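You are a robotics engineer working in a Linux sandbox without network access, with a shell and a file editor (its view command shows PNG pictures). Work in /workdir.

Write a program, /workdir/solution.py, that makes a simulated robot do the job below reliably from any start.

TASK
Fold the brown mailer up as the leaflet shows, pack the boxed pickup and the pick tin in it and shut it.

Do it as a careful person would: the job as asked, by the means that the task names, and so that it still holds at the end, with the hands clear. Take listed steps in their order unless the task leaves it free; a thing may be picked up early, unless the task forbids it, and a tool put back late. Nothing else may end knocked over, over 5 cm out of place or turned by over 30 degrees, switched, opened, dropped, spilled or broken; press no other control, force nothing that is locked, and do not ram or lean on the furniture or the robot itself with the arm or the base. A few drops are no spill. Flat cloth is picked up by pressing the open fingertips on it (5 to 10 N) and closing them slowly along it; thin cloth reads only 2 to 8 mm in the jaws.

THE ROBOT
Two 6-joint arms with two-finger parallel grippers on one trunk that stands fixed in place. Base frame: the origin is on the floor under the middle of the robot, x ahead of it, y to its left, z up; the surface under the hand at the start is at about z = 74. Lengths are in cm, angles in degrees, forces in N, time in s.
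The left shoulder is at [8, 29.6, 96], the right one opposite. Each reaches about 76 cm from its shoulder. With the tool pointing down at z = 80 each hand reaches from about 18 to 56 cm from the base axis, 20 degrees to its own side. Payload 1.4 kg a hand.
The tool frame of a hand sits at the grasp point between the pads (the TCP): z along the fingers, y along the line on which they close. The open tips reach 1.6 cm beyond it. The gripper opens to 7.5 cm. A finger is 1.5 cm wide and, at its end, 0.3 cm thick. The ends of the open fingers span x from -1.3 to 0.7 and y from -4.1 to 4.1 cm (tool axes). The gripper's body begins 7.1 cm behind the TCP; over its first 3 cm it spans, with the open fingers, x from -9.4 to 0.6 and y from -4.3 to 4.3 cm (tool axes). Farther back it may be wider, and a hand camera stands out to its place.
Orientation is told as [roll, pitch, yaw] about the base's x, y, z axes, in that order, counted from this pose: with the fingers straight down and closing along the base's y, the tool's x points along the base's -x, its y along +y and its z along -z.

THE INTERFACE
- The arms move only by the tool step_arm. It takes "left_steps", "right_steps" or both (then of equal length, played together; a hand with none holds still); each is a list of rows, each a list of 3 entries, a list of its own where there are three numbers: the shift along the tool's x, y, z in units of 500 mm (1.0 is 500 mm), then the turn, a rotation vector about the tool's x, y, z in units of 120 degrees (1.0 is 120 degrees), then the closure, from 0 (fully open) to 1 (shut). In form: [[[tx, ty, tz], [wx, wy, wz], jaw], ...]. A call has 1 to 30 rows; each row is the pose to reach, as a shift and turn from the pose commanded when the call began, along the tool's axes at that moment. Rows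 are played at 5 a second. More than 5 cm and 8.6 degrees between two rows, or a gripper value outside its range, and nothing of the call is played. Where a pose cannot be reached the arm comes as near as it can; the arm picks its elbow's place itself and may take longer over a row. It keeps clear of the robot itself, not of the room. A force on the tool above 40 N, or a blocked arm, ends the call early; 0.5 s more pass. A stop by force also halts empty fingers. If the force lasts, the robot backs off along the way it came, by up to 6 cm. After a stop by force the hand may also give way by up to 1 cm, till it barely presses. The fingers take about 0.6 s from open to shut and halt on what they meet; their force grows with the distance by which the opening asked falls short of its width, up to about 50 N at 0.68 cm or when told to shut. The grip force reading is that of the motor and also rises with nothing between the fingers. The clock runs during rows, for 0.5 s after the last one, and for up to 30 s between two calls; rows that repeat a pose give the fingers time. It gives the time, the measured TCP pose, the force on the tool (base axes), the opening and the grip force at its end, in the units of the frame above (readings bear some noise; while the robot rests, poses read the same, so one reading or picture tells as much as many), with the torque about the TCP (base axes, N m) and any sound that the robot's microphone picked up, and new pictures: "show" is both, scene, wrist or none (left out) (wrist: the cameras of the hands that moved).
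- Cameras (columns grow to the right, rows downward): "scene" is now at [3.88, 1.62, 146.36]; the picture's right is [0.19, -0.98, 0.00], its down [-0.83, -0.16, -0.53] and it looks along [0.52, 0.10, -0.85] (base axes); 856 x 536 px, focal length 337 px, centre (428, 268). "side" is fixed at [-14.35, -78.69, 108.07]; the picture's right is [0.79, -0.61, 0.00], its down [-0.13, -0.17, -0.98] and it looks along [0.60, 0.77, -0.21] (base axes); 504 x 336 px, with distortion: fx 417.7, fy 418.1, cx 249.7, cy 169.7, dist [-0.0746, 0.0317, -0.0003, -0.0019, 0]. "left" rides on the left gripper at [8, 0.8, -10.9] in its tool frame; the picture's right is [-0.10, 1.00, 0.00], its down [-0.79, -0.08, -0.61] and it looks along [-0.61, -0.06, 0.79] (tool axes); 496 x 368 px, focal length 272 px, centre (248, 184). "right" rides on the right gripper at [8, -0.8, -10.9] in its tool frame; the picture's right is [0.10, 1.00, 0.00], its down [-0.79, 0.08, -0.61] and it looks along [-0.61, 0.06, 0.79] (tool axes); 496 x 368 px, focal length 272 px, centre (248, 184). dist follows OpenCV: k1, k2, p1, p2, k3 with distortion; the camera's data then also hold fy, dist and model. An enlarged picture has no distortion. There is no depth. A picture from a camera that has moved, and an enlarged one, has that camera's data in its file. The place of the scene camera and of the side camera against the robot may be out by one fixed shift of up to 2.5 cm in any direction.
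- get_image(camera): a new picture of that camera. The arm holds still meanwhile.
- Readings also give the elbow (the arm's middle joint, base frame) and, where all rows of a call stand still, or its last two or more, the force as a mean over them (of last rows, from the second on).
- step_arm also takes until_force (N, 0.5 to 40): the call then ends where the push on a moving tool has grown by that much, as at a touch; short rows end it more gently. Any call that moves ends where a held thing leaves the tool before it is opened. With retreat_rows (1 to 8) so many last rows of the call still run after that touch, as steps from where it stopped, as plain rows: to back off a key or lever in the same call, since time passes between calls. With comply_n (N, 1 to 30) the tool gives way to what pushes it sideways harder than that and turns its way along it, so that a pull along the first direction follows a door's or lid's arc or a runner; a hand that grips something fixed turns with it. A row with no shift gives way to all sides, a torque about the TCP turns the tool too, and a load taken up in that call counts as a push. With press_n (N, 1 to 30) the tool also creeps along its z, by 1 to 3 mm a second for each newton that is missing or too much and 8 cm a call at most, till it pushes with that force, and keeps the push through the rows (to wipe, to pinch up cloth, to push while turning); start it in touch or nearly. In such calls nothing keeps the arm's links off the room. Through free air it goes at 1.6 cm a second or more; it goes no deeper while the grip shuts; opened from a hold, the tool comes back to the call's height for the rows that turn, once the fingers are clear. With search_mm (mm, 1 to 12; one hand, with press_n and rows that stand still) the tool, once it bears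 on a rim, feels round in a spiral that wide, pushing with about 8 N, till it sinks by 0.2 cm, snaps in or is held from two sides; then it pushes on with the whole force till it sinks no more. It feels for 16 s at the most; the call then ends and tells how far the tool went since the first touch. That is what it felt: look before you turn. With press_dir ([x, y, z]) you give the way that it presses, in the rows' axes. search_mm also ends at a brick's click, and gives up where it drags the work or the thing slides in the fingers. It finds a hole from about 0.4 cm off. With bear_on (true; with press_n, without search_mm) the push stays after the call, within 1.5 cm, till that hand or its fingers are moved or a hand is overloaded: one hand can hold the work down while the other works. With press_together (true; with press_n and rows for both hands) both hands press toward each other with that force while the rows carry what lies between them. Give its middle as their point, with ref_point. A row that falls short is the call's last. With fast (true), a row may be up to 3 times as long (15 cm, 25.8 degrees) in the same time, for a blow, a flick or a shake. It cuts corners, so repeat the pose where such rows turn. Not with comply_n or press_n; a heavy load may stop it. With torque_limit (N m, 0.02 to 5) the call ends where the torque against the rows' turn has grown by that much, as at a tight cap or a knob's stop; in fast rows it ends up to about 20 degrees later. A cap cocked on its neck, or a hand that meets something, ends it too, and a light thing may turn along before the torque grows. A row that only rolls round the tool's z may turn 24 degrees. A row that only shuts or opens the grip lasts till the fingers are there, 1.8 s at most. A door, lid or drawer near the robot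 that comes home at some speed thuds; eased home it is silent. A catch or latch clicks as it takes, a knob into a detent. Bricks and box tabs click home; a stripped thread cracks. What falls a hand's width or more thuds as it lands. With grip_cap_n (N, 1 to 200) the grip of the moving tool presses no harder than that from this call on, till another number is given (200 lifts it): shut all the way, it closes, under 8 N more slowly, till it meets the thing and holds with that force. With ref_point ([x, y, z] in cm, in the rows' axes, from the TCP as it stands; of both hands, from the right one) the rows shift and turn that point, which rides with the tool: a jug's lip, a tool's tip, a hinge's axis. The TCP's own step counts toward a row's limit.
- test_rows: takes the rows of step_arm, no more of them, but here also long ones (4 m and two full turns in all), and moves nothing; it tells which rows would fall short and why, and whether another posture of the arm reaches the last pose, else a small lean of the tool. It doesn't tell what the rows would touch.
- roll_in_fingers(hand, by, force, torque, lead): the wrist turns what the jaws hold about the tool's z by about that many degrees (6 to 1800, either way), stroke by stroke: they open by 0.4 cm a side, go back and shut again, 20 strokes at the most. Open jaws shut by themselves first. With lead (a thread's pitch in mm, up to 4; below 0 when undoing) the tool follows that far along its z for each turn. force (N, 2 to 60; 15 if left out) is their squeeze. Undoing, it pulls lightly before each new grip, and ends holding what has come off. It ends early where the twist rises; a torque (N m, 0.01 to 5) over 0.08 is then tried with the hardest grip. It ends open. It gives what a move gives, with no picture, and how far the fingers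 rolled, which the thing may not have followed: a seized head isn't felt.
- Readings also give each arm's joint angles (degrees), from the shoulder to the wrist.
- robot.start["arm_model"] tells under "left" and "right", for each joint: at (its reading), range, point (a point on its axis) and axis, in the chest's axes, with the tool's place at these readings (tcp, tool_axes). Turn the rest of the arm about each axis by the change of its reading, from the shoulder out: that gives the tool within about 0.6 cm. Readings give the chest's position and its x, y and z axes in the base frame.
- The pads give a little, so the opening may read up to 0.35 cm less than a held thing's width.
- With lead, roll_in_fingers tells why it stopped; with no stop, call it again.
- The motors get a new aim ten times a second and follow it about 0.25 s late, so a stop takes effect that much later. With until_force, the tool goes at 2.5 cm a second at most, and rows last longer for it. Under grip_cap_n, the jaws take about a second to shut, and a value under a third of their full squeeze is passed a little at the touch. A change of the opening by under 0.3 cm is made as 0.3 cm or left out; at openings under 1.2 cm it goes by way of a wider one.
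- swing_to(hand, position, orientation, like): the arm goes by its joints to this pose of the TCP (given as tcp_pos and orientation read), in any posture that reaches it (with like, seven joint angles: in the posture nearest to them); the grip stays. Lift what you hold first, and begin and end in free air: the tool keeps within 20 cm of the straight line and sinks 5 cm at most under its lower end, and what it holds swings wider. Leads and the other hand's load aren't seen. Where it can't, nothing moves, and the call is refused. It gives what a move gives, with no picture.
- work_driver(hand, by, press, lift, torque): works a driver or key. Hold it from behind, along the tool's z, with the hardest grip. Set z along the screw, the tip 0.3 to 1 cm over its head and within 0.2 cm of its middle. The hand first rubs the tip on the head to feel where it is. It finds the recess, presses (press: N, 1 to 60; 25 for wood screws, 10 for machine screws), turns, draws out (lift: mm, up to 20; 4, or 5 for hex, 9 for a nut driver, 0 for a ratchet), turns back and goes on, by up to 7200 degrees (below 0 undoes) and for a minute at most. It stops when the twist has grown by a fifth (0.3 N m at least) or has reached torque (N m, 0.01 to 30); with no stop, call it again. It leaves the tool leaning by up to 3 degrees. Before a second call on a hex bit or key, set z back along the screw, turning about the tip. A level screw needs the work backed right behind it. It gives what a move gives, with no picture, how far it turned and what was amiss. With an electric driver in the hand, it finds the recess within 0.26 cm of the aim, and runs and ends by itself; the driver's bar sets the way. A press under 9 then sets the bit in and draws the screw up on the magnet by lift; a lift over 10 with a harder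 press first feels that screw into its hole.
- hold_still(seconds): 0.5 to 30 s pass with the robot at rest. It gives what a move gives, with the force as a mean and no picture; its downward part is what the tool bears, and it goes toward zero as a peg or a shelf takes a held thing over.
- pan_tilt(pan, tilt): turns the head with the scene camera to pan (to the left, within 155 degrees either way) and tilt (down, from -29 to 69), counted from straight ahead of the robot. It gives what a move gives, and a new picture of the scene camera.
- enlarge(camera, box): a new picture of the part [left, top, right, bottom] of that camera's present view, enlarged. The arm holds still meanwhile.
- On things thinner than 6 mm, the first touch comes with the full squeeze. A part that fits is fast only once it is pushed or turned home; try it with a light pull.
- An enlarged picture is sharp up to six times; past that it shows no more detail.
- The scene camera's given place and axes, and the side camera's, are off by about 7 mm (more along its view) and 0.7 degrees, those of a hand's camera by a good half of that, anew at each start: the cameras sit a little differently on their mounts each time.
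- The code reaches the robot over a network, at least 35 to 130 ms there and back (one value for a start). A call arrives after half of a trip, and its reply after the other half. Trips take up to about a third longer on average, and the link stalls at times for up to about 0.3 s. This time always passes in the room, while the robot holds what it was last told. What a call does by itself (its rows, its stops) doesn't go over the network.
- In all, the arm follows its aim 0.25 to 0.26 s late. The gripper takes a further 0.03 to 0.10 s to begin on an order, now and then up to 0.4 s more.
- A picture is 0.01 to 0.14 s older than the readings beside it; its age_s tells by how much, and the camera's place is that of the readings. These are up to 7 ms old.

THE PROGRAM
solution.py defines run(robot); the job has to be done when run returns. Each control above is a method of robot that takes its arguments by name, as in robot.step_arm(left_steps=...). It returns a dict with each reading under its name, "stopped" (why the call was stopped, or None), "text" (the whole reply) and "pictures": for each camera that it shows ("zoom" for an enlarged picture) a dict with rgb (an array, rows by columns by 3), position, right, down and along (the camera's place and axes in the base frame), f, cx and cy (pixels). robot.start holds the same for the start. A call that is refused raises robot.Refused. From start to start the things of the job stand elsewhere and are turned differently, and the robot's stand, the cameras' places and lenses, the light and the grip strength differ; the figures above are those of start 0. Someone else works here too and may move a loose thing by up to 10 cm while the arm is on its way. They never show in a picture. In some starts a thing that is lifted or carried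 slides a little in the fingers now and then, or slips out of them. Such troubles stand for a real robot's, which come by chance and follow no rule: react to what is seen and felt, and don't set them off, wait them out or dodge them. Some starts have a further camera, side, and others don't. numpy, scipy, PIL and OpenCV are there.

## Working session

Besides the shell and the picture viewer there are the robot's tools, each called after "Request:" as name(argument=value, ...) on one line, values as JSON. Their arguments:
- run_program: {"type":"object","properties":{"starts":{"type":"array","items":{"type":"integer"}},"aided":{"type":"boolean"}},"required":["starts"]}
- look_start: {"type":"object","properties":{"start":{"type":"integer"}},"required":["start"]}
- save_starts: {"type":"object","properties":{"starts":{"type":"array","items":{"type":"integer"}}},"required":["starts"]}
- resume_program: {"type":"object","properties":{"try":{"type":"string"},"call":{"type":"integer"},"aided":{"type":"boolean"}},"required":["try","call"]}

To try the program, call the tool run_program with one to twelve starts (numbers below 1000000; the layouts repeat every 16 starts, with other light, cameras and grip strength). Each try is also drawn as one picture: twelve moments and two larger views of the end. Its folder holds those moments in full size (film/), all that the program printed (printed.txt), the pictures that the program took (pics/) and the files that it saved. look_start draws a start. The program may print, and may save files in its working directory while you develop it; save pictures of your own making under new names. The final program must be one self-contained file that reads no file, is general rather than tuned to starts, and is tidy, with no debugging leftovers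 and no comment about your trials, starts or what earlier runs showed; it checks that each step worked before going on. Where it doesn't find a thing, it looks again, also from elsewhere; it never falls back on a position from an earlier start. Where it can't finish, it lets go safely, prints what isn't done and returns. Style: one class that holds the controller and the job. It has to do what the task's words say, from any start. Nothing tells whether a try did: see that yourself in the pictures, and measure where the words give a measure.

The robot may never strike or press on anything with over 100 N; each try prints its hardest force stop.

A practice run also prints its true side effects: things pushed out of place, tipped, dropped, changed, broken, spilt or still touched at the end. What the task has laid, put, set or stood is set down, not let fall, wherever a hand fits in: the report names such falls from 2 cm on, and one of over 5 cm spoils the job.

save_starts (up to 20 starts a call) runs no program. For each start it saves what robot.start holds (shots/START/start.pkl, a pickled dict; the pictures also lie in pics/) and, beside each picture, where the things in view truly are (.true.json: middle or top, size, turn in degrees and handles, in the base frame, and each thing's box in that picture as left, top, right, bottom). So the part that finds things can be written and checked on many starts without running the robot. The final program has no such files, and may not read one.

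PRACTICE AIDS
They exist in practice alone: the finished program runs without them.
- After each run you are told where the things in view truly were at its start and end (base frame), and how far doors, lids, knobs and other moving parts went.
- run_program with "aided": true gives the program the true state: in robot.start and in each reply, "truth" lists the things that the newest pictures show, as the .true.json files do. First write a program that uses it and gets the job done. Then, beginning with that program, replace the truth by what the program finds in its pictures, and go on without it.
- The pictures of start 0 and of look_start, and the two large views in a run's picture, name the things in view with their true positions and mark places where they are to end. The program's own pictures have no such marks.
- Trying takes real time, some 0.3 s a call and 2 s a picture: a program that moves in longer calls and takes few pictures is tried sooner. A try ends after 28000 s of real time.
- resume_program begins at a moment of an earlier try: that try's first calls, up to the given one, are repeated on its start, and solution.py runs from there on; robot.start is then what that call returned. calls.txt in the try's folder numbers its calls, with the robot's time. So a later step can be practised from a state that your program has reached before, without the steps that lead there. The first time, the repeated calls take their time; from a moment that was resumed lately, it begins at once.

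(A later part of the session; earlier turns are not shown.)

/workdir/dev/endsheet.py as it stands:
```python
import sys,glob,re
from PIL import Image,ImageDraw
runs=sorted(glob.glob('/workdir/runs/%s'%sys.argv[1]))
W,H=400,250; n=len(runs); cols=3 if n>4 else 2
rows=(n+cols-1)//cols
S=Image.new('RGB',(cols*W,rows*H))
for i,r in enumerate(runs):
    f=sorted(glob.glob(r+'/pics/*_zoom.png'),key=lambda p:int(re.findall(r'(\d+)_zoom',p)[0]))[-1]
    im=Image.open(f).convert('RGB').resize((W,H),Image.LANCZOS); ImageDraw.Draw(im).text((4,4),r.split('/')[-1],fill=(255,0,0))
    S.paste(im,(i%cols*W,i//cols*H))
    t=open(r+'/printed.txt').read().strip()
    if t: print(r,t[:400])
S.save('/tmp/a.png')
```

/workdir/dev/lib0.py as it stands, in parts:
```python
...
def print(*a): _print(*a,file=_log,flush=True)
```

View /tmp/a.png

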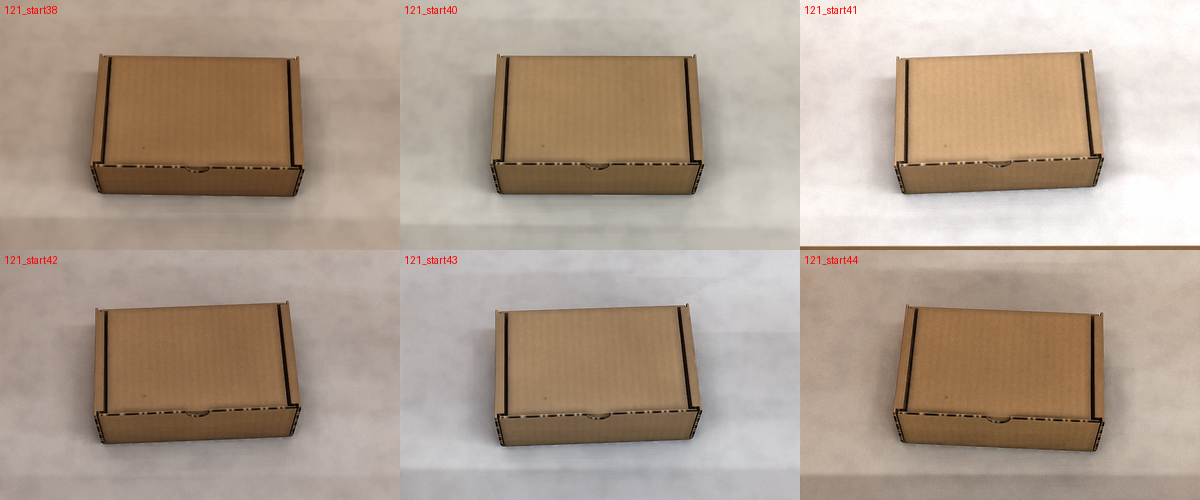

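Request:
run_program(starts=[45,46,47,48,49,50])

```text
start 45: the program ran to its end; ended at 1060 s after 590 calls; force stops 0; side effects: none; picture: runs/122_start45/film.png
truly, at the start (base frame, cm): brown mailer middle [35.2, -3.3, 74.1], turned -79.0 degrees; boxed pickup middle [46.8, 24.4, 75.3], turned -12.0 degrees; brown mailer inside top [35.6, -3.2, 74.3], turned -79.0 degrees; pick tin middle [36.5, -35.6, 74.8], turned 139.0 degrees; brown mailer left outer wall middle [32.9, 9.3, 74.1], turned to -0.0 degrees (shut 90.0, open 0.0); brown mailer right wall top middle [38.3, -19.6, 74.1], turned to 0.0 degrees (shut 90.0, open 0.0); brown mailer left wall top middle [32.2, 13.0, 74.1], turned to 0.0 degrees (shut 90.0, open 0.0); brown mailer right outer wall middle [37.6, -15.9, 74.1], turned to -0.0 degrees (shut 90.0, open 0.0); brown mailer right inner wall middle [38.9, -23.3, 74.1], turned to 0.0 degrees (shut 90.0, open 0.0); brown mailer right front ear middle [28.5, -16.3, 74.1], turned to -0.0 degrees (shut 90.0, open 0.0); brown mailer left inner wall middle [31.5, 16.6, 74.1], turned to 0.0 degrees (shut 90.0, open 0.0); brown mailer left front ear middle [24.3, 6.4, 74.1], turned to -0.0 degrees (shut 90.0, open 0.0); brown mailer left back ear middle [41.9, 9.6, 74.1], turned to 0.0 degrees (shut 90.0, open 0.0); brown mailer right back ear middle [46.1, -13.0, 74.1], turned to 0.0 degrees (shut 90.0, open 0.0); brown mailer front wall middle [26.3, -5.0, 74.1], turned to 0.0 degrees (shut 90.0, open 0.0); brown mailer back wall middle [44.2, -1.6, 74.1], turned to -0.0 degrees (shut 90.0, open 0.0)
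truly, at the end (base frame, cm): brown mailer middle [38.6, 0.2, 74.1], turned -89.0 degrees; boxed pickup middle [38.4, 3.6, 75.6], turned 0.0 degrees; brown mailer inside top [39.0, 0.3, 74.3], turned -89.0 degrees; pick tin middle [38.3, -3.4, 75.1], turned 147.0 degrees; brown mailer left wall top middle [38.5, 9.3, 81.1], turned to 89.8 degrees (shut 90.0, open 0.0); brown mailer left lid wing middle [39.8, 7.9, 85.1], turned to 102.8 degrees (shut 90.0, open 0.0); brown mailer right lid wing middle [39.9, -7.6, 85.1], turned to 97.5 degrees (shut 90.0, open 0.0); brown mailer right wall top middle [38.7, -8.8, 81.1], turned to 89.5 degrees (shut 90.0, open 0.0); brown mailer left outer wall middle [38.5, 9.6, 77.6], turned to 89.6 degrees (shut 90.0, open 0.0); brown mailer left front ear middle [35.4, 9.2, 77.5], turned to 89.5 degrees (shut 90.0, open 0.0); brown mailer left inner wall middle [38.5, 8.9, 77.7], turned to 89.6 degrees (shut 90.0, open 0.0); brown mailer right front ear middle [35.6, -8.8, 77.5], turned to 89.5 degrees (shut 90.0, open 0.0); brown mailer right outer wall middle [38.7, -9.1, 77.6], turned to 89.6 degrees (shut 90.0, open 0.0); brown mailer left back ear middle [41.7, 9.3, 77.5], turned to 89.5 degrees (shut 90.0, open 0.0); brown mailer right inner wall middle [38.7, -8.4, 77.7], turned to 89.9 degrees (shut 90.0, open 0.0); brown mailer right back ear middle [41.9, -8.7, 77.5], turned to 89.5 degrees (shut 90.0, open 0.0)
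truly, parts that move: brown mailer left outer wall turns from 90 (shut) to 0 (open) degrees: -0 at the start, -1.4 to 90.4 on the way, 89.6 at the end; brown mailer right wall top turns from 90 (shut) to 0 (open) degrees: 0 at the start, -0.4 to 99.3 on the way, 89.5 at the end; brown mailer left wall top turns from 90 (shut) to 0 (open) degrees: 0 at the start, -0.4 to 98.3 on the way, 89.8 at the end; brown mailer right outer wall turns from 90 (shut) to 0 (open) degrees: -0 at the start, -0 to 90.4 on the way, 89.6 at the end; brown mailer right inner wall turns from 90 (shut) to 0 (open) degrees: 0 at the start, 0 to 109.6 on the way, 89.9 at the end; brown mailer right front ear turns from 90 (shut) to 0 (open) degrees: -0 at the start, -67.5 to 156.4 on the way, 89.5 at the end; brown mailer left inner wall turns from 90 (shut) to 0 (open) degrees: 0 at the start, 0 to 110.4 on the way, 89.6 at the end; brown mailer left front ear turns from 90 (shut) to 0 (open) degrees: -0 at the start, -67.5 to 159.4 on the way, 89.5 at the end

start 46: the program ran to its end; ended at 1076 s after 563 calls; force stops 0; side effects: none; picture: runs/122_start46/film.png
truly, at the start (base frame, cm): brown mailer middle [41.6, 1.7, 74.1], turned -106.0 degrees; boxed pickup middle [41.5, 41.3, 75.3], turned 51.0 degrees; brown mailer inside top [42.0, 1.6, 74.3], turned -106.0 degrees; pick tin middle [48.2, -34.8, 74.8], turned 138.0 degrees; brown mailer right front ear middle [29.8, -6.9, 74.1], turned to -0.0 degrees (shut 90.0, open 0.0); brown mailer right wall top middle [37.0, -14.2, 74.1], turned to 0.0 degrees (shut 90.0, open 0.0); brown mailer right outer wall middle [38.1, -10.6, 74.1], turned to -0.0 degrees (shut 90.0, open 0.0); brown mailer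 right inner wall middle [36.0, -17.8, 74.1], turned to 0.0 degrees (shut 90.0, open 0.0); brown mailer right back ear middle [47.0, -11.9, 74.1], turned to 0.0 degrees (shut 90.0, open 0.0); brown mailer front wall middle [32.9, 4.2, 74.1], turned to 0.0 degrees (shut 90.0, open 0.0); brown mailer left front ear middle [36.2, 15.2, 74.1], turned to -0.0 degrees (shut 90.0, open 0.0); brown mailer back wall middle [50.4, -0.8, 74.1], turned to -0.0 degrees (shut 90.0, open 0.0); brown mailer left outer wall middle [45.2, 14.0, 74.1], turned to -0.0 degrees (shut 90.0, open 0.0); brown mailer left wall top middle [46.2, 17.6, 74.1], turned to 0.0 degrees (shut 90.0, open 0.0); brown mailer left inner wall middle [47.2, 21.2, 74.1], turned to 0.0 degrees (shut 90.0, open 0.0); brown mailer right lid wing middle [55.9, -13.7, 74.1], turned to 0.0 degrees (shut 90.0, open 0.0)
truly, at the end (base frame, cm): brown mailer middle [38.7, -0.5, 74.1], turned -89.0 degrees; boxed pickup middle [38.9, 2.9, 75.6], turned 2.0 degrees; brown mailer inside top [39.1, -0.5, 74.3], turned -89.0 degrees; pick tin middle [38.6, -4.0, 75.1], turned 141.0 degrees; brown mailer right wall top middle [38.9, -9.5, 81.1], turned to 89.7 degrees (shut 90.0, open 0.0); brown mailer left wall top middle [38.5, 8.5, 81.1], turned to 89.9 degrees (shut 90.0, open 0.0); brown mailer right outer wall middle [38.9, -9.9, 77.6], turned to 89.6 degrees (shut 90.0, open 0.0); brown mailer left outer wall middle [38.4, 8.8, 77.6], turned to 89.6 degrees (shut 90.0, open 0.0); brown mailer right front ear middle [35.7, -9.6, 77.5], turned to 89.5 degrees (shut 90.0, open 0.0); brown mailer left front ear middle [35.3, 8.4, 77.5], turned to 89.5 degrees (shut 90.0, open 0.0); brown mailer right inner wall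 middle [38.8, -9.2, 77.7], turned to 89.7 degrees (shut 90.0, open 0.0); brown mailer left inner wall middle [38.5, 8.1, 77.7], turned to 89.5 degrees (shut 90.0, open 0.0); brown mailer left back ear middle [41.5, 8.5, 77.4], turned to 89.5 degrees (shut 90.0, open 0.0); brown mailer right lid wing middle [39.0, -8.2, 78.3], turned to 101.0 degrees (shut 90.0, open 0.0); brown mailer left lid wing middle [38.6, 7.1, 78.3], turned to 102.0 degrees (shut 90.0, open 0.0); brown mailer right back ear middle [41.9, -9.5, 77.4], turned to 89.5 degrees (shut 90.0, open 0.0)
truly, parts that move: brown mailer right front ear turns from 90 (shut) to 0 (open) degrees: -0 at the start, -71.6 to 153.3 on the way, 89.5 at the end; brown mailer right wall top turns from 90 (shut) to 0 (open) degrees: 0 at the start, -0.4 to 99.4 on the way, 89.7 at the end; brown mailer right outer wall turns from 90 (shut) to 0 (open) degrees: -0 at the start, -0 to 90.4 on the way, 89.6 at the end; brown mailer right inner wall turns from 90 (shut) to 0 (open) degrees: 0 at the start, 0 to 107.9 on the way, 89.7 at the end; brown mailer right back ear turns from 90 (shut) to 0 (open) degrees: 0 at the start, -56.1 to 158.1 on the way, 89.5 at the end; brown mailer front wall turns from 90 (shut) to 0 (open) degrees: 0 at the start, 0 to 159.1 on the way, 89.3 at the end; brown mailer left front ear turns from 90 (shut) to 0 (open) degrees: -0 at the start, -71.6 to 159.7 on the way, 89.5 at the end; brown mailer back wall turns from 90 (shut) to 0 (open) degrees: -0 at the start, -0.1 to 155.5 on the way, 91.1 at the end

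start 47: the program ran to its end; ended at 1110 s after 626 calls; force stops 0; side effects: none; picture: runs/122_start47/film.png
truly, at the start (base frame, cm): brown mailer middle [36.2, -11.0, 74.1], turned 11.0 degrees; boxed pickup middle [54.3, 31.9, 75.3], turned -128.0 degrees; brown mailer inside top [36.2, -10.6, 74.3], turned 11.0 degrees; pick tin middle [38.4, -35.0, 74.8], turned 35.0 degrees; brown mailer left front ear middle [26.6, -21.9, 74.1], turned to -0.0 degrees (shut 90.0, open 0.0); brown mailer front wall middle [37.9, -19.9, 74.1], turned to 0.0 degrees (shut 90.0, open 0.0); brown mailer left outer wall middle [23.7, -13.4, 74.1], turned to -0.0 degrees (shut 90.0, open 0.0); brown mailer left wall top middle [20.0, -14.1, 74.1], turned to -0.0 degrees (shut 90.0, open 0.0); brown mailer right front ear middle [49.2, -17.6, 74.1], turned to -0.0 degrees (shut 90.0, open 0.0); brown mailer left inner wall middle [16.3, -14.8, 74.1], turned to -0.0 degrees (shut 90.0, open 0.0); brown mailer left back ear middle [23.3, -4.3, 74.1], turned to 0.0 degrees (shut 90.0, open 0.0); brown mailer back wall middle [34.5, -2.0, 74.1], turned to -0.0 degrees (shut 90.0, open 0.0); brown mailer right outer wall middle [48.8, -8.6, 74.1], turned to -0.0 degrees (shut 90.0, open 0.0); brown mailer right wall top middle [52.5, -7.8, 74.1], turned to 0.0 degrees (shut 90.0, open 0.0); brown mailer right back ear middle [45.9, 0.0, 74.1], turned to 0.0 degrees (shut 90.0, open 0.0); brown mailer right inner wall middle [56.2, -7.2, 74.1], turned to 0.0 degrees (shut 90.0, open 0.0)
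truly, at the end (base frame, cm): brown mailer middle [38.5, -0.6, 74.1], turned -91.0 degrees; brown mailer inside top [38.9, -0.7, 74.3], turned -91.0 degrees; pick tin middle [38.3, -3.8, 75.1], turned 42.0 degrees; brown mailer right wall top middle [38.4, -9.7, 81.1], turned to 90.2 degrees (shut 90.0, open 0.0); brown mailer left wall top middle [38.6, 8.4, 81.1], turned to 89.8 degrees (shut 90.0, open 0.0); brown mailer right outer wall middle [38.4, -10.0, 77.6], turned to 89.6 degrees (shut 90.0, open 0.0); brown mailer left outer wall middle [38.6, 8.7, 77.6], turned to 89.6 degrees (shut 90.0, open 0.0); brown mailer left front ear middle [35.5, 8.4, 77.5], turned to 89.5 degrees (shut 90.0, open 0.0); brown mailer right front ear middle [35.2, -9.6, 77.5], turned to 89.5 degrees (shut 90.0, open 0.0); brown mailer right inner wall middle [38.4, -9.3, 77.7], turned to 89.2 degrees (shut 90.0, open 0.0); brown mailer left inner wall middle [38.6, 8.0, 77.7], turned to 89.6 degrees (shut 90.0, open 0.0); brown mailer right back ear middle [41.4, -9.7, 77.4], turned to 89.5 degrees (shut 90.0, open 0.0); brown mailer right lid wing middle [38.5, -8.3, 78.3], turned to 102.7 degrees (shut 90.0, open 0.0); brown mailer left lid wing middle [38.8, 7.1, 78.3], turned to 99.1 degrees (shut 90.0, open 0.0); brown mailer left back ear middle [41.7, 8.3, 77.4], turned to 89.5 degrees (shut 90.0, open 0.0); brown mailer lid middle [38.5, -0.6, 80.8], turned to 91.3 degrees (shut 90.0, open 0.0)
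truly, parts that move: brown mailer left front ear turns from 90 (shut) to 0 (open) degrees: -0 at the start, -67.4 to 155.5 on the way, 89.5 at the end; brown mailer front wall turns from 90 (shut) to 0 (open) degrees: 0 at the start, 0 to 157.8 on the way, 89.3 at the end; brown mailer left outer wall turns from 90 (shut) to 0 (open) degrees: -0 at the start, -0.1 to 90.3 on the way, 89.6 at the end; brown mailer left wall top turns from 90 (shut) to 0 (open) degrees: -0 at the start, -0.4 to 99.4 on the way, 89.8 at the end; brown mailer right front ear turns from 90 (shut) to 0 (open) degrees: -0 at the start, -67.4 to 160.7 on the way, 89.5 at the end; brown mailer left inner wall turns from 90 (shut) to 0 (open) degrees: -0 at the start, -0 to 109.3 on the way, 89.6 at the end; brown mailer left back ear turns from 90 (shut) to 0 (open) degrees: 0 at the start, -54.7 to 157.5 on the way, 89.5 at the end; brown mailer back wall turns from 90 (shut) to 0 (open) degrees: -0 at the start, -0.2 to 155.1 on the way, 91.1 at the end

start 48: the program ran to its end; ended at 1062 s after 563 calls; force stops 0; side effects: none; picture: runs/122_start48/film.png
truly, at the start (base frame, cm): brown mailer middle [43.5, 11.0, 74.1], turned -123.0 degrees; boxed pickup middle [33.7, 43.6, 75.3], turned 75.0 degrees; brown mailer inside top [43.9, 10.8, 74.3], turned -123.0 degrees; pick tin middle [49.4, -27.7, 74.8], turned 23.0 degrees; brown mailer left front ear middle [42.4, 25.6, 74.1], turned to -0.0 degrees (shut 90.0, open 0.0); brown mailer front wall middle [35.9, 16.0, 74.1], turned to 0.0 degrees (shut 90.0, open 0.0); brown mailer right inner wall middle [32.4, -5.9, 74.1], turned to 0.0 degrees (shut 90.0, open 0.0); brown mailer left outer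 wall middle [50.6, 21.7, 74.1], turned to -0.0 degrees (shut 90.0, open 0.0); brown mailer right wall top middle [34.4, -2.8, 74.1], turned to 0.0 degrees (shut 90.0, open 0.0); brown mailer left wall top middle [52.6, 24.9, 74.1], turned to 0.0 degrees (shut 90.0, open 0.0); brown mailer right outer wall middle [36.5, 0.4, 74.1], turned to -0.0 degrees (shut 90.0, open 0.0); brown mailer right front ear middle [29.7, 6.4, 74.1], turned to -0.0 degrees (shut 90.0, open 0.0); brown mailer left inner wall middle [54.7, 28.0, 74.1], turned to 0.0 degrees (shut 90.0, open 0.0); brown mailer right back ear middle [44.7, -3.5, 74.1], turned to 0.0 degrees (shut 90.0, open 0.0); brown mailer left back ear middle [57.3, 15.7, 74.1], turned to 0.0 degrees (shut 90.0, open 0.0); brown mailer back wall middle [51.1, 6.0, 74.1], turned to -0.0 degrees (shut 90.0, open 0.0)
truly, at the end (base frame, cm): brown mailer middle [39.6, -0.4, 74.1], turned -90.0 degrees; boxed pickup middle [39.7, 2.8, 75.6], turned 0.0 degrees; brown mailer inside top [40.0, -0.4, 74.3], turned -90.0 degrees; pick tin middle [39.5, -4.0, 75.1], turned 17.0 degrees; brown mailer right wall top middle [39.7, -9.5, 81.1], turned to 90.3 degrees (shut 90.0, open 0.0); brown mailer left wall top middle [39.6, 8.6, 81.0], turned to 90.4 degrees (shut 90.0, open 0.0); brown mailer right outer wall middle [39.7, -9.8, 77.6], turned to 89.6 degrees (shut 90.0, open 0.0); brown mailer right front ear middle [36.5, -9.5, 77.5], turned to 89.5 degrees (shut 90.0, open 0.0); brown mailer left outer wall middle [39.6, 8.9, 77.6], turned to 89.6 degrees (shut 90.0, open 0.0); brown mailer right inner wall middle [39.7, -9.1, 77.7], turned to 89.1 degrees (shut 90.0, open 0.0); brown mailer left front ear middle [36.5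, 8.6, 77.5], turned to 89.5 degrees (shut 90.0, open 0.0); brown mailer right lid wing middle [39.8, -8.3, 78.3], turned to 97.8 degrees (shut 90.0, open 0.0); brown mailer right back ear middle [42.7, -9.5, 77.4], turned to 89.5 degrees (shut 90.0, open 0.0); brown mailer left inner wall middle [39.6, 8.2, 77.7], turned to 89.0 degrees (shut 90.0, open 0.0); brown mailer left lid wing middle [39.8, 7.2, 78.3], turned to 102.7 degrees (shut 90.0, open 0.0); brown mailer left back ear middle [42.7, 8.6, 77.4], turned to 89.5 degrees (shut 90.0, open 0.0)
truly, parts that move: brown mailer left front ear turns from 90 (shut) to 0 (open) degrees: -0 at the start, -73.6 to 158.3 on the way, 89.5 at the end; brown mailer front wall turns from 90 (shut) to 0 (open) degrees: 0 at the start, 0 to 159.7 on the way, 89.4 at the end; brown mailer right inner wall turns from 90 (shut) to 0 (open) degrees: 0 at the start, 0 to 109.7 on the way, 89.1 at the end; brown mailer left outer wall turns from 90 (shut) to 0 (open) degrees: -0 at the start, -0.7 to 90.3 on the way, 89.6 at the end; brown mailer right wall top turns from 90 (shut) to 0 (open) degrees: 0 at the start, 0 to 99.4 on the way, 90.3 at the end; brown mailer left wall top turns from 90 (shut) to 0 (open) degrees: 0 at the start, -0.4 to 99.3 on the way, 90.4 at the end; brown mailer right outer wall turns from 90 (shut) to 0 (open) degrees: -0 at the start, -0 to 90.4 on the way, 89.6 at the end; brown mailer right front ear turns from 90 (shut) to 0 (open) degrees: -0 at the start, -73.6 to 157.8 on the way, 89.5 at the end

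start 49: the program ran to its end; ended at 1193 s after 696 calls; force stops 0; side effects: none; picture: runs/122_start49/film.png
truly, at the start (base frame, cm): brown mailer middle [40.9, 5.4, 74.1], turned 106.0 degrees; boxed pickup middle [60.8, 30.8, 75.3], turned 137.0 degrees; brown mailer inside top [40.5, 5.2, 74.3], turned 106.0 degrees; pick tin middle [42.8, -31.2, 74.8], turned 137.0 degrees; brown mailer left lid wing middle [26.7, -10.1, 74.1], turned to 0.0 degrees (shut 90.0, open 0.0); brown mailer left back ear middle [35.6, -8.2, 74.1], turned to 0.0 degrees (shut 90.0, open 0.0); brown mailer lid middle [23.6, 0.2, 74.1], turned to -0.0 degrees (shut 90.0, open 0.0); brown mailer left outer wall middle [44.5, -6.9, 74.1], turned to -0.0 degrees (shut 90.0, open 0.0); brown mailer left wall top middle [45.6, -10.6, 74.1], turned to 0.0 degrees (shut 90.0, open 0.0); brown mailer back wall middle [32.2, 2.8, 74.1], turned to -0.0 degrees (shut 90.0, open 0.0); brown mailer left inner wall middle [46.6, -14.1, 74.1], turned to 0.0 degrees (shut 90.0, open 0.0); brown mailer tuck flap middle [15.4, -2.2, 74.1], turned to -0.0 degrees (shut 90.0, open 0.0); brown mailer left front ear middle [52.8, -3.2, 74.1], turned to -0.0 degrees (shut 90.0, open 0.0); brown mailer right lid wing middle [20.6, 10.6, 74.1], turned to -0.0 degrees (shut 90.0, open 0.0); brown mailer right back ear middle [29.0, 13.9, 74.1], turned to -0.0 degrees (shut 90.0, open 0.0); brown mailer right inner wall middle [35.2, 24.8, 74.1], turned to -0.0 degrees (shut 90.0, open 0.0)
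truly, at the end (base frame, cm): brown mailer middle [39.6, -0.7, 74.1], turned -90.0 degrees; boxed pickup middle [39.7, 2.7, 75.6], turned -180.0 degrees; brown mailer inside top [40.0, -0.7, 74.3], turned -90.0 degrees; pick tin middle [39.6, -3.9, 75.1], turned 139.0 degrees; brown mailer right wall top middle [39.6, -9.8, 81.1], turned to 90.2 degrees (shut 90.0, open 0.0); brown mailer left wall top middle [39.6, 8.3, 81.1], turned to 89.5 degrees (shut 90.0, open 0.0); brown mailer right outer wall middle [39.6, -10.1, 77.6], turned to 89.6 degrees (shut 90.0, open 0.0); brown mailer right front ear middle [36.4, -9.8, 77.5], turned to 89.5 degrees (shut 90.0, open 0.0); brown mailer left outer wall middle [39.6, 8.6, 77.6], turned to 89.6 degrees (shut 90.0, open 0.0); brown mailer left front ear middle [36.4, 8.3, 77.5], turned to 89.5 degrees (shut 90.0, open 0.0); brown mailer right inner wall middle [39.6, -9.4, 77.7], turned to 89.2 degrees (shut 90.0, open 0.0); brown mailer left inner wall middle [39.6, 7.9, 77.7], turned to 89.9 degrees (shut 90.0, open 0.0); brown mailer right lid wing middle [39.7, -8.5, 78.3], turned to 100.2 degrees (shut 90.0, open 0.0); brown mailer right back ear middle [42.6, -9.8, 77.4], turned to 89.5 degrees (shut 90.0, open 0.0); brown mailer left back ear middle [42.6, 8.3, 77.4], turned to 89.5 degrees (shut 90.0, open 0.0); brown mailer left lid wing middle [39.7, 6.9, 78.3], turned to 101.5 degrees (shut 90.0, open 0.0)
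truly, parts that move: brown mailer left lid wing turns from 90 (shut) to 0 (open) degrees: 0 at the start, -22.8 to 170.1 on the way, 101.5 at the end; brown mailer left back ear turns from 90 (shut) to 0 (open) degrees: 0 at the start, -58.2 to 159.8 on the way, 89.5 at the end; brown mailer lid turns from 90 (shut) to 0 (open) degrees: -0 at the start, -3.9 to 91.3 on the way, 91.3 at the end; brown mailer left outer wall turns from 90 (shut) to 0 (open) degrees: -0 at the start, -0 to 90.4 on the way, 89.6 at the end; brown mailer left wall top turns from 90 (shut) to 0 (open) degrees: 0 at the start, 0 to 99.4 on the way, 89.5 at the end; brown mailer back wall turns from 90 (shut) to 0 (open) degrees: -0 at the start, -0.1 to 156.2 on the way, 91.1 at the end; brown mailer left inner wall turns from 90 (shut) to 0 (open) degrees: 0 at the start, 0 to 108.7 on the way, 89.9 at the end; brown mailer tuck flap turns from 90 (shut) to 0 (open) degrees: -0 at the start, -0.1 to 124.3 on the way, 88.3 at the end

start 50: the program ran to its end; ended at 1100 s after 580 calls; force stops 0; side effects: none; picture: runs/122_start50/film.png
truly, at the start (base frame, cm): brown mailer middle [35.8, 3.0, 74.1], turned -119.0 degrees; boxed pickup middle [45.0, 36.7, 75.3], turned -80.0 degrees; brown mailer inside top [36.1, 2.8, 74.3], turned -119.0 degrees; pick tin middle [34.5, -25.9, 74.8], turned -159.0 degrees; brown mailer right outer wall middle [29.5, -8.2, 74.1], turned to -0.0 degrees (shut 90.0, open 0.0); brown mailer right wall top middle [27.6, -11.5, 74.1], turned to 0.0 degrees (shut 90.0, open 0.0); brown mailer right front ear middle [22.3, -2.7, 74.1], turned to -0.0 degrees (shut 90.0, open 0.0); brown mailer right inner wall middle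 [25.8, -14.7, 74.1], turned to 0.0 degrees (shut 90.0, open 0.0); brown mailer right back ear middle [37.9, -11.5, 74.1], turned to 0.0 degrees (shut 90.0, open 0.0); brown mailer front wall middle [27.9, 7.4, 74.1], turned to 0.0 degrees (shut 90.0, open 0.0); brown mailer back wall middle [43.7, -1.5, 74.1], turned to -0.0 degrees (shut 90.0, open 0.0); brown mailer right lid wing middle [46.2, -15.3, 74.1], turned to 0.0 degrees (shut 90.0, open 0.0); brown mailer lid middle [51.5, -5.9, 74.1], turned to -0.0 degrees (shut 90.0, open 0.0); brown mailer left front ear middle [33.6, 17.4, 74.1], turned to -0.0 degrees (shut 90.0, open 0.0); brown mailer left outer wall middle [42.1, 14.1, 74.1], turned to -0.0 degrees (shut 90.0, open 0.0); brown mailer left back ear middle [49.2, 8.6, 74.1], turned to 0.0 degrees (shut 90.0, open 0.0)
truly, at the end (base frame, cm): brown mailer middle [38.9, -0.4, 74.1], turned -91.0 degrees; boxed pickup middle [39.1, 3.1, 75.6], turned -1.0 degrees; brown mailer inside top [39.3, -0.4, 74.3], turned -91.0 degrees; pick tin middle [38.9, -3.9, 75.1], turned 152.0 degrees; brown mailer left wall top middle [39.0, 8.6, 81.1], turned to 90.4 degrees (shut 90.0, open 0.0); brown mailer right wall top middle [38.7, -9.5, 81.1], turned to 89.8 degrees (shut 90.0, open 0.0); brown mailer left outer wall middle [39.0, 8.9, 77.6], turned to 89.6 degrees (shut 90.0, open 0.0); brown mailer right outer wall middle [38.7, -9.8, 77.6], turned to 89.6 degrees (shut 90.0, open 0.0); brown mailer left front ear middle [35.9, 8.6, 77.5], turned to 89.5 degrees (shut 90.0, open 0.0); brown mailer right front ear middle [35.6, -9.4, 77.5], turned to 89.5 degrees (shut 90.0, open 0.0); brown mailer left inner wall middle [39.0, 8.2, 77.7], turned to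 89.0 degrees (shut 90.0, open 0.0); brown mailer right inner wall middle [38.8, -9.1, 77.7], turned to 89.6 degrees (shut 90.0, open 0.0); brown mailer left lid wing middle [39.2, 7.3, 78.3], turned to 100.8 degrees (shut 90.0, open 0.0); brown mailer right back ear middle [41.8, -9.5, 77.4], turned to 89.5 degrees (shut 90.0, open 0.0); brown mailer right lid wing middle [38.9, -8.2, 78.3], turned to 100.2 degrees (shut 90.0, open 0.0); brown mailer left back ear middle [42.1, 8.5, 77.4], turned to 89.5 degrees (shut 90.0, open 0.0)
truly, parts that move: brown mailer right outer wall turns from 90 (shut) to 0 (open) degrees: -0 at the start, -0 to 90.4 on the way, 89.6 at the end; brown mailer right wall top turns from 90 (shut) to 0 (open) degrees: 0 at the start, 0 to 99 on the way, 89.8 at the end; brown mailer right front ear turns from 90 (shut) to 0 (open) degrees: -0 at the start, -69.8 to 154.5 on the way, 89.5 at the end; brown mailer right inner wall turns from 90 (shut) to 0 (open) degrees: 0 at the start, 0 to 109.2 on the way, 89.6 at the end; brown mailer right back ear turns from 90 (shut) to 0 (open) degrees: 0 at the start, -53.8 to 158.1 on the way, 89.5 at the end; brown mailer front wall turns from 90 (shut) to 0 (open) degrees: 0 at the start, 0 to 158.5 on the way, 89.4 at the end; brown mailer back wall turns from 90 (shut) to 0 (open) degrees: -0 at the start, -0.1 to 154.9 on the way, 91 at the end; brown mailer right lid wing turns from 90 (shut) to 0 (open) degrees: 0 at the start, -23 to 167.9 on the way, 100.2 at the end
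```

```bash
cd /workdir && python3 dev/endsheet.py '122_*'; tail -60 runs/122_start45/calls.txt | awk '{printf "%s:%s ", $1, substr($4,1,4)}'; ls runs/122_start45/pics | grep png | tail -24 | tr '\n' ' '
```

```text
531:step 532:step 533:step 534:step 535:step 536:hold 537:step 538:step 539:step 540:enla 541:hold 542:hold 543:get_ 544:hold 545:get_ 546:step 547:enla 548:step 549:step 550:step 551:step 552:step 553:hold 554:step 555:step 556:step 557:enla 558:hold 559:get_ 560:hold 561:get_ 562:step 563:enla 564:step 565:step 566:step 567:step 568:step 569:step 570:step 571:step 572:enla 573:hold 574:get_ 575:hold 576:get_ 577:step 578:enla 579:step 580:step 581:hold 582:step 583:step 584:step 585:enla 586:hold 587:hold 588:get_ 589:hold 590:get_ 548_zoom.png 551_right.png 553_left.png 554_zoom.png 556_zoom.png 574_zoom.png 576_right.png 578_left.png 580_zoom.png 591_zoom.png 594_right.png 596_left.png 598_zoom.png 609_zoom.png 611_right.png 613_left.png 615_zoom.png 624_zoom.png 626_right.png 628_left.png 630_zoom.png 637_zoom.png 640_right.png 642_left.png 
```

View /tmp/a.png

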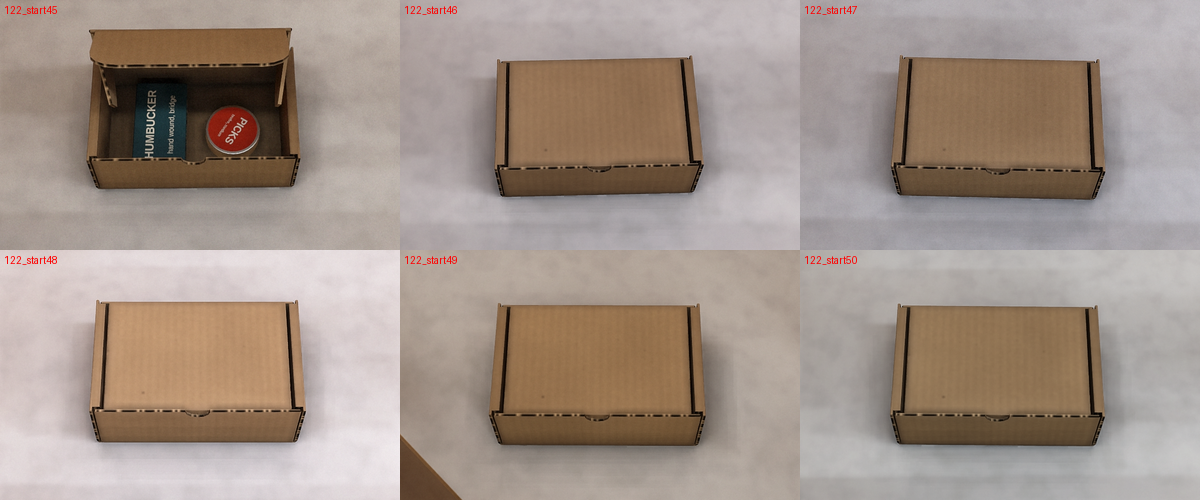

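```bash
cd /workdir && python3 - <<'E'
from PIL import Image,ImageDraw
fs='609_zoom 611_right 613_left 624_zoom 626_right 628_left 630_zoom 637_zoom 640_right 642_left 598_zoom 615_zoom'.split()
W,H=400,270
S=Image.new('RGB',(4*W,3*H))
for i,f in enumerate(fs):
    im=Image.open('runs/122_start45/pics/%s.png'%f).convert('RGB').resize((W,H),Image.LANCZOS); ImageDraw.Draw(im).text((4,4),f,fill=(255,0,0)); S.paste(im,(i%4*W,i//4*H))
S.save('/tmp/a.png')
E
tail -32 runs/122_start45/calls.txt | tr '\n' ';'; echo; tail -30 runs/122_start46/calls.txt | tr '\n' ';'
```

```text
559 1008.8 s get_image;560 1009.8 s hold_still;561 1009.9 s get_image;562 1014.1 s step_arm;563 1014.2 s enlarge;564 1015.3 s step_arm;565 1018.1 s step_arm;566 1018.9 s step_arm;567 1019.7 s step_arm;568 1020.4 s step_arm;569 1021.2 s step_arm;570 1023.4 s step_arm;571 1025.3 s step_arm;572 1025.4 s enlarge;573 1026.6 s hold_still;574 1026.6 s get_image;575 1027.7 s hold_still;576 1027.8 s get_image;577 1031.3 s step_arm;578 1031.6 s enlarge;579 1038.3 s step_arm;580 1040.1 s step_arm;581 1050.7 s hold_still;582 1051.8 s step_arm;583 1054.2 s step_arm;584 1056.2 s step_arm;585 1056.2 s enlarge;586 1057.4 s hold_still;587 1058.5 s hold_still;588 1058.5 s get_image;589 1059.6 s hold_still;590 1059.7 s get_image;
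534 1002.3 s get_image;535 1006.5 s step_arm;536 1006.6 s enlarge;537 1007.8 s step_arm;538 1010.8 s step_arm;539 1011.6 s step_arm;540 1018.3 s step_arm;541 1021.7 s step_arm;542 1032.3 s hold_still;543 1035.8 s step_arm;544 1037.8 s step_arm;545 1041.5 s step_arm;546 1041.6 s enlarge;547 1042.8 s hold_still;548 1043.0 s get_image;549 1044.1 s hold_still;550 1044.2 s get_image;551 1048.5 s step_arm;552 1048.6 s enlarge;553 1055.4 s step_arm;554 1057.2 s step_arm;555 1067.9 s hold_still;556 1069.1 s step_arm;557 1070.9 s step_arm;558 1073.0 s step_arm;559 1073.1 s enlarge;560 1074.4 s hold_still;561 1074.5 s get_image;562 1075.6 s hold_still;563 1075.7 s get_image;
```

View /tmp/a.png

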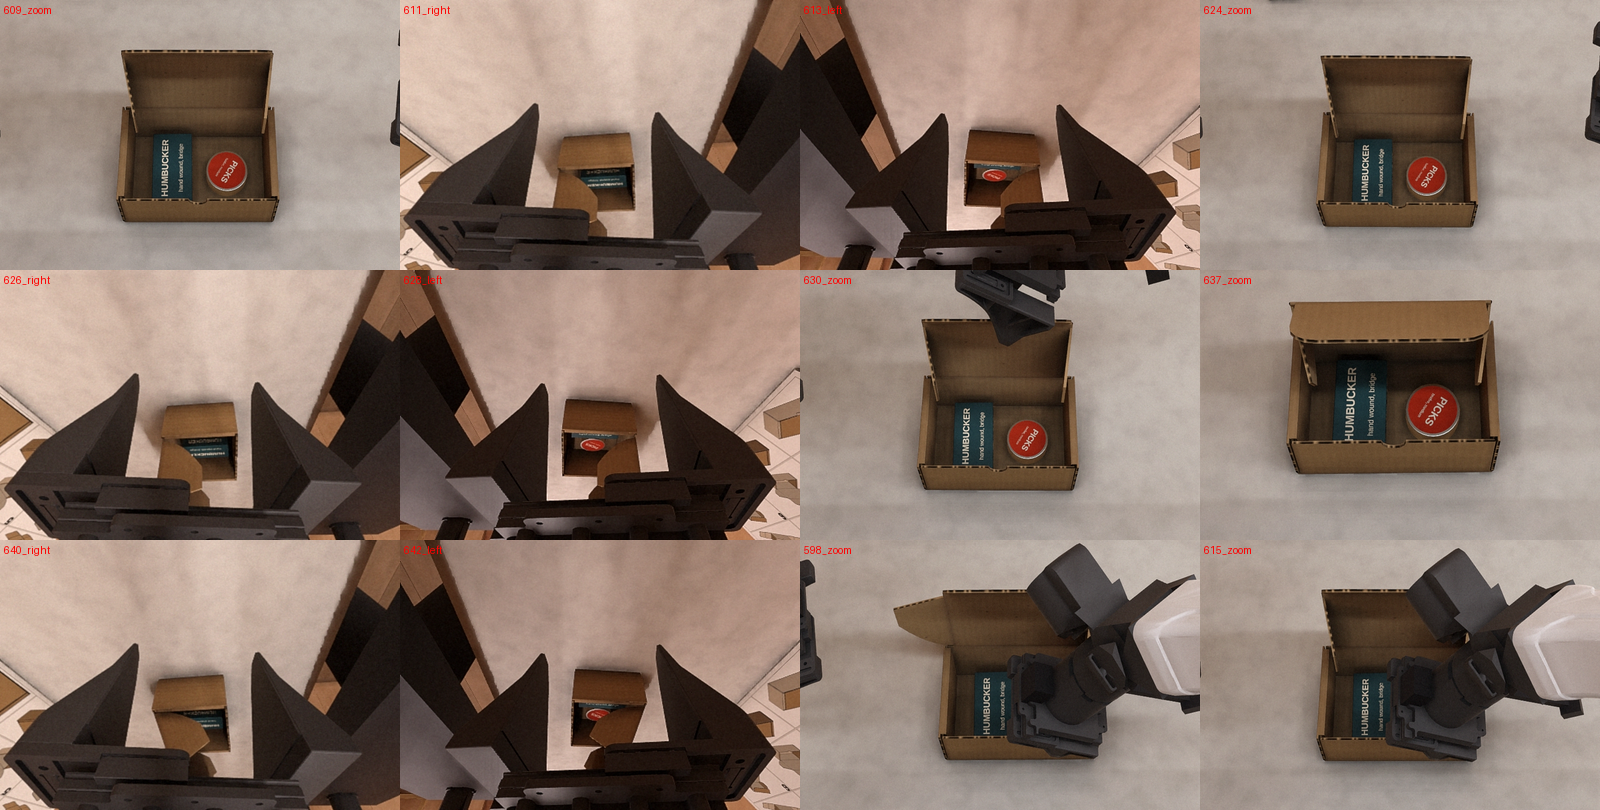

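```bash
cd /workdir && cat > dev/probe.py <<'E'
def run(robot):
    s = robot.start
    print({k: s[k] for k in s if k.startswith('right_') and 'joint' not in k})
    r = robot.enlarge(camera='scene', box=[330, 170, 530, 295])
    robot.get_image(camera='left'); robot.get_image(camera='right')
    for t in r['truth']:
        if t['name'] in ('brown mailer', 'brown mailer lid', 'brown mailer tuck flap') or 'wing' in t['name']:
            print(t['name'], t['centre'], t.get('now', t.get('yaw')), t.get('tilt'))
E
cp dev/probe.py solution.py; cat runs/122_start45/pics/637_zoom.json | head -40; cat dev/rec.py
```

```text
{"position": [3.39, 0.01, 145.79], "right": [0.0009, -1.0, 0.0], "down": [-0.883, -0.0008, -0.4693], "along": [0.4693, 0.0004, -0.883], "f": 1733.6, "cx": 469.7, "cy": 224.1, "age_s": 0.08}import glob,pickle,json,time,sys
exec(''.join(open(f).read() for f in sorted(glob.glob('/workdir/src/[0-8]*.py'))))
np.set_printoptions(precision=1,suppress=True,linewidth=170)
def short(n): return n if isinstance(n, str) else 'RL'[n[1] < 0] + ''.join(w[0] for w in n[0].split())
def load(f):
    r=pickle.load(open(f,'rb')); d=MailerJob.__new__(MailerJob); d.state=r['state'].copy(); d.doubt=r['doubt'].copy(); r['file']=f
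    for v in r['views']:
        v['rgb']=cv2.imdecode(v['rgb'],1); v['logs']=np.log(cv2.GaussianBlur(v['rgb'].astype(np.float32)+6,(0,0),.7))
    return d,r
def recs(pat,tag=''):
    for f in sorted(glob.glob('/workdir/runs/%s/rec_*.pkl'%pat)):
        if pickle.load(open(f,'rb'))['tag'].startswith(tag): yield load(f)
def sheet(ims,cols=4,w=400):
    ims=[cv2.resize(i,(w,int(w*i.shape[0]/i.shape[1])),interpolation=cv2.INTER_AREA) for i in ims]; h=max(i.shape[0] for i in ims)
    ims=[np.pad(i,((0,h-i.shape[0]),(0,0),(0,0))) for i in ims]
    while len(ims)%cols: ims.append(ims[0]*0)
    cv2.imwrite('/tmp/a.png',np.vstack([np.hstack(ims[i:i+cols]) for i in range(0,len(ims),cols)])[...,::-1])
def draw(d,v,blank=None,color=(0,255,0),im=None):
    im=v['rgb'].copy() if im is None else im
    for o in d.outlines(d.state[BLANK] if blank is None else blank): cv2.polylines(im,[np.clip(project(v,o),-3e3,3e3).astype(np.int32)],True,color)
    return im
```

Request:
resume_program(try="122_start45", call=579, aided=true)

```text
start 45: the program ran to its end; ended at 1039 s after 3 calls; force stops 0; side effects: spares box lid is still touched; spares box flap is still touched; picture: runs/123_start45/film.png
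truly, at the start (base frame, cm): brown mailer middle [35.2, -3.3, 74.1], turned -79.0 degrees; boxed pickup middle [46.8, 24.4, 75.3], turned -12.0 degrees; brown mailer inside top [35.6, -3.2, 74.3], turned -79.0 degrees; pick tin middle [36.5, -35.6, 74.8], turned 139.0 degrees; brown mailer left outer wall middle [32.9, 9.3, 74.1], turned to -0.0 degrees (shut 90.0, open 0.0); brown mailer right wall top middle [38.3, -19.6, 74.1], turned to 0.0 degrees (shut 90.0, open 0.0); brown mailer left wall top middle [32.2, 13.0, 74.1], turned to 0.0 degrees (shut 90.0, open 0.0); brown mailer right outer wall middle [37.6, -15.9, 74.1], turned to -0.0 degrees (shut 90.0, open 0.0); brown mailer right inner wall middle [38.9, -23.3, 74.1], turned to 0.0 degrees (shut 90.0, open 0.0); brown mailer right front ear middle [28.5, -16.3, 74.1], turned to -0.0 degrees (shut 90.0, open 0.0); brown mailer left inner wall middle [31.5, 16.6, 74.1], turned to 0.0 degrees (shut 90.0, open 0.0); brown mailer left front ear middle [24.3, 6.4, 74.1], turned to -0.0 degrees (shut 90.0, open 0.0); brown mailer left back ear middle [41.9, 9.6, 74.1], turned to 0.0 degrees (shut 90.0, open 0.0); brown mailer right back ear middle [46.1, -13.0, 74.1], turned to 0.0 degrees (shut 90.0, open 0.0); brown mailer front wall middle [26.3, -5.0, 74.1], turned to 0.0 degrees (shut 90.0, open 0.0); brown mailer back wall middle [44.2, -1.6, 74.1], turned to -0.0 degrees (shut 90.0, open 0.0)
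truly, at the end (base frame, cm): brown mailer middle [38.6, 0.1, 74.1], turned -90.0 degrees; boxed pickup middle [38.4, 3.5, 75.6], turned -1.0 degrees; brown mailer inside top [39.0, 0.1, 74.3], turned -90.0 degrees; pick tin middle [38.3, -3.5, 75.1], turned 147.0 degrees; brown mailer lid middle [41.7, 0.1, 86.0], turned to 24.9 degrees (shut 90.0, open 0.0); brown mailer tuck flap middle [36.2, 0.1, 90.9], turned to 63.5 degrees (shut 90.0, open 0.0); brown mailer right lid wing middle [39.5, -7.7, 84.9], turned to 97.5 degrees (shut 90.0, open 0.0); brown mailer right wall top middle [38.7, -8.9, 81.1], turned to 89.5 degrees (shut 90.0, open 0.0); brown mailer left lid wing middle [39.5, 7.8, 84.9], turned to 102.8 degrees (shut 90.0, open 0.0); brown mailer front wall middle [33.0, 0.1, 77.6], turned to 89.5 degrees (shut 90.0, open 0.0); brown mailer back wall middle [44.2, 0.2, 77.6], turned to 91.1 degrees (shut 90.0, open 0.0); brown mailer right inner wall middle [38.7, -8.5, 77.7], turned to 89.9 degrees (shut 90.0, open 0.0); brown mailer right outer wall middle [38.7, -9.2, 77.6], turned to 89.6 degrees (shut 90.0, open 0.0); brown mailer right front ear middle [35.6, -8.9, 77.5], turned to 89.5 degrees (shut 90.0, open 0.0); brown mailer right back ear middle [41.8, -8.9, 77.4], turned to 89.5 degrees (shut 90.0, open 0.0); brown mailer left wall top middle [38.6, 9.1, 81.1], turned to 89.8 degrees (shut 90.0, open 0.0)
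truly, parts that move: brown mailer left outer wall turns from 90 (shut) to 0 (open) degrees: -0 at the start, -1.4 to 90.4 on the way, 89.6 at the end; brown mailer right wall top turns from 90 (shut) to 0 (open) degrees: 0 at the start, -0.4 to 99.3 on the way, 89.5 at the end; brown mailer left wall top turns from 90 (shut) to 0 (open) degrees: 0 at the start, -0.4 to 98.3 on the way, 89.8 at the end; brown mailer right outer wall turns from 90 (shut) to 0 (open) degrees: -0 at the start, -0 to 90.4 on the way, 89.6 at the end; brown mailer right inner wall turns from 90 (shut) to 0 (open) degrees: 0 at the start, 0 to 109.6 on the way, 89.9 at the end; brown mailer right front ear turns from 90 (shut) to 0 (open) degrees: -0 at the start, -67.5 to 156.4 on the way, 89.5 at the end; brown mailer left inner wall turns from 90 (shut) to 0 (open) degrees: 0 at the start, 0 to 110.4 on the way, 89.6 at the end; brown mailer left front ear turns from 90 (shut) to 0 (open) degrees: -0 at the start, -67.5 to 159.4 on the way, 89.5 at the end
{'right_tcp_pos': [38.25, -2.18, 85.35], 'right_orientation': [-11.5, -32.3, 99.8], 'right_wrist_force': [0.9, -2.4, 14.2], 'right_ft_torque': [-0.49, -0.89, -0.13], 'right_width': 7.5, 'right_gripper_force': 0.7, 'right_elbow': [15.61, -22.79, 120.39]}
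brown mailer [38.6, 0.1, 74.1] -90.0 0
brown mailer lid [41.7, 0.1, 86.0] 24.9 None
brown mailer tuck flap [36.2, 0.1, 90.9] 63.5 None
brown mailer right lid wing [39.5, -7.7, 84.9] 97.5 None
brown mailer left lid wing [39.5, 7.8, 84.9] 102.8 None
```

```bash
cd /workdir && ls runs/123_start45/pics | tail; python3 - <<'E'
from PIL import Image,ImageDraw
import glob
fs=sorted(glob.glob('runs/123_start45/pics/*.png'))[-3:]
W,H=520,380
S=Image.new('RGB',(3*W,H))
for i,f in enumerate(fs):
    im=Image.open(f).convert('RGB').resize((W,H),Image.LANCZOS); ImageDraw.Draw(im).text((4,4),f,fill=(255,0,0)); S.paste(im,(i%3*W,0))
S.save('/tmp/a.png')
E
```

```text
638_zoom.json
638_zoom.png
639_left.json
639_left.png
640_right.json
640_right.png
```

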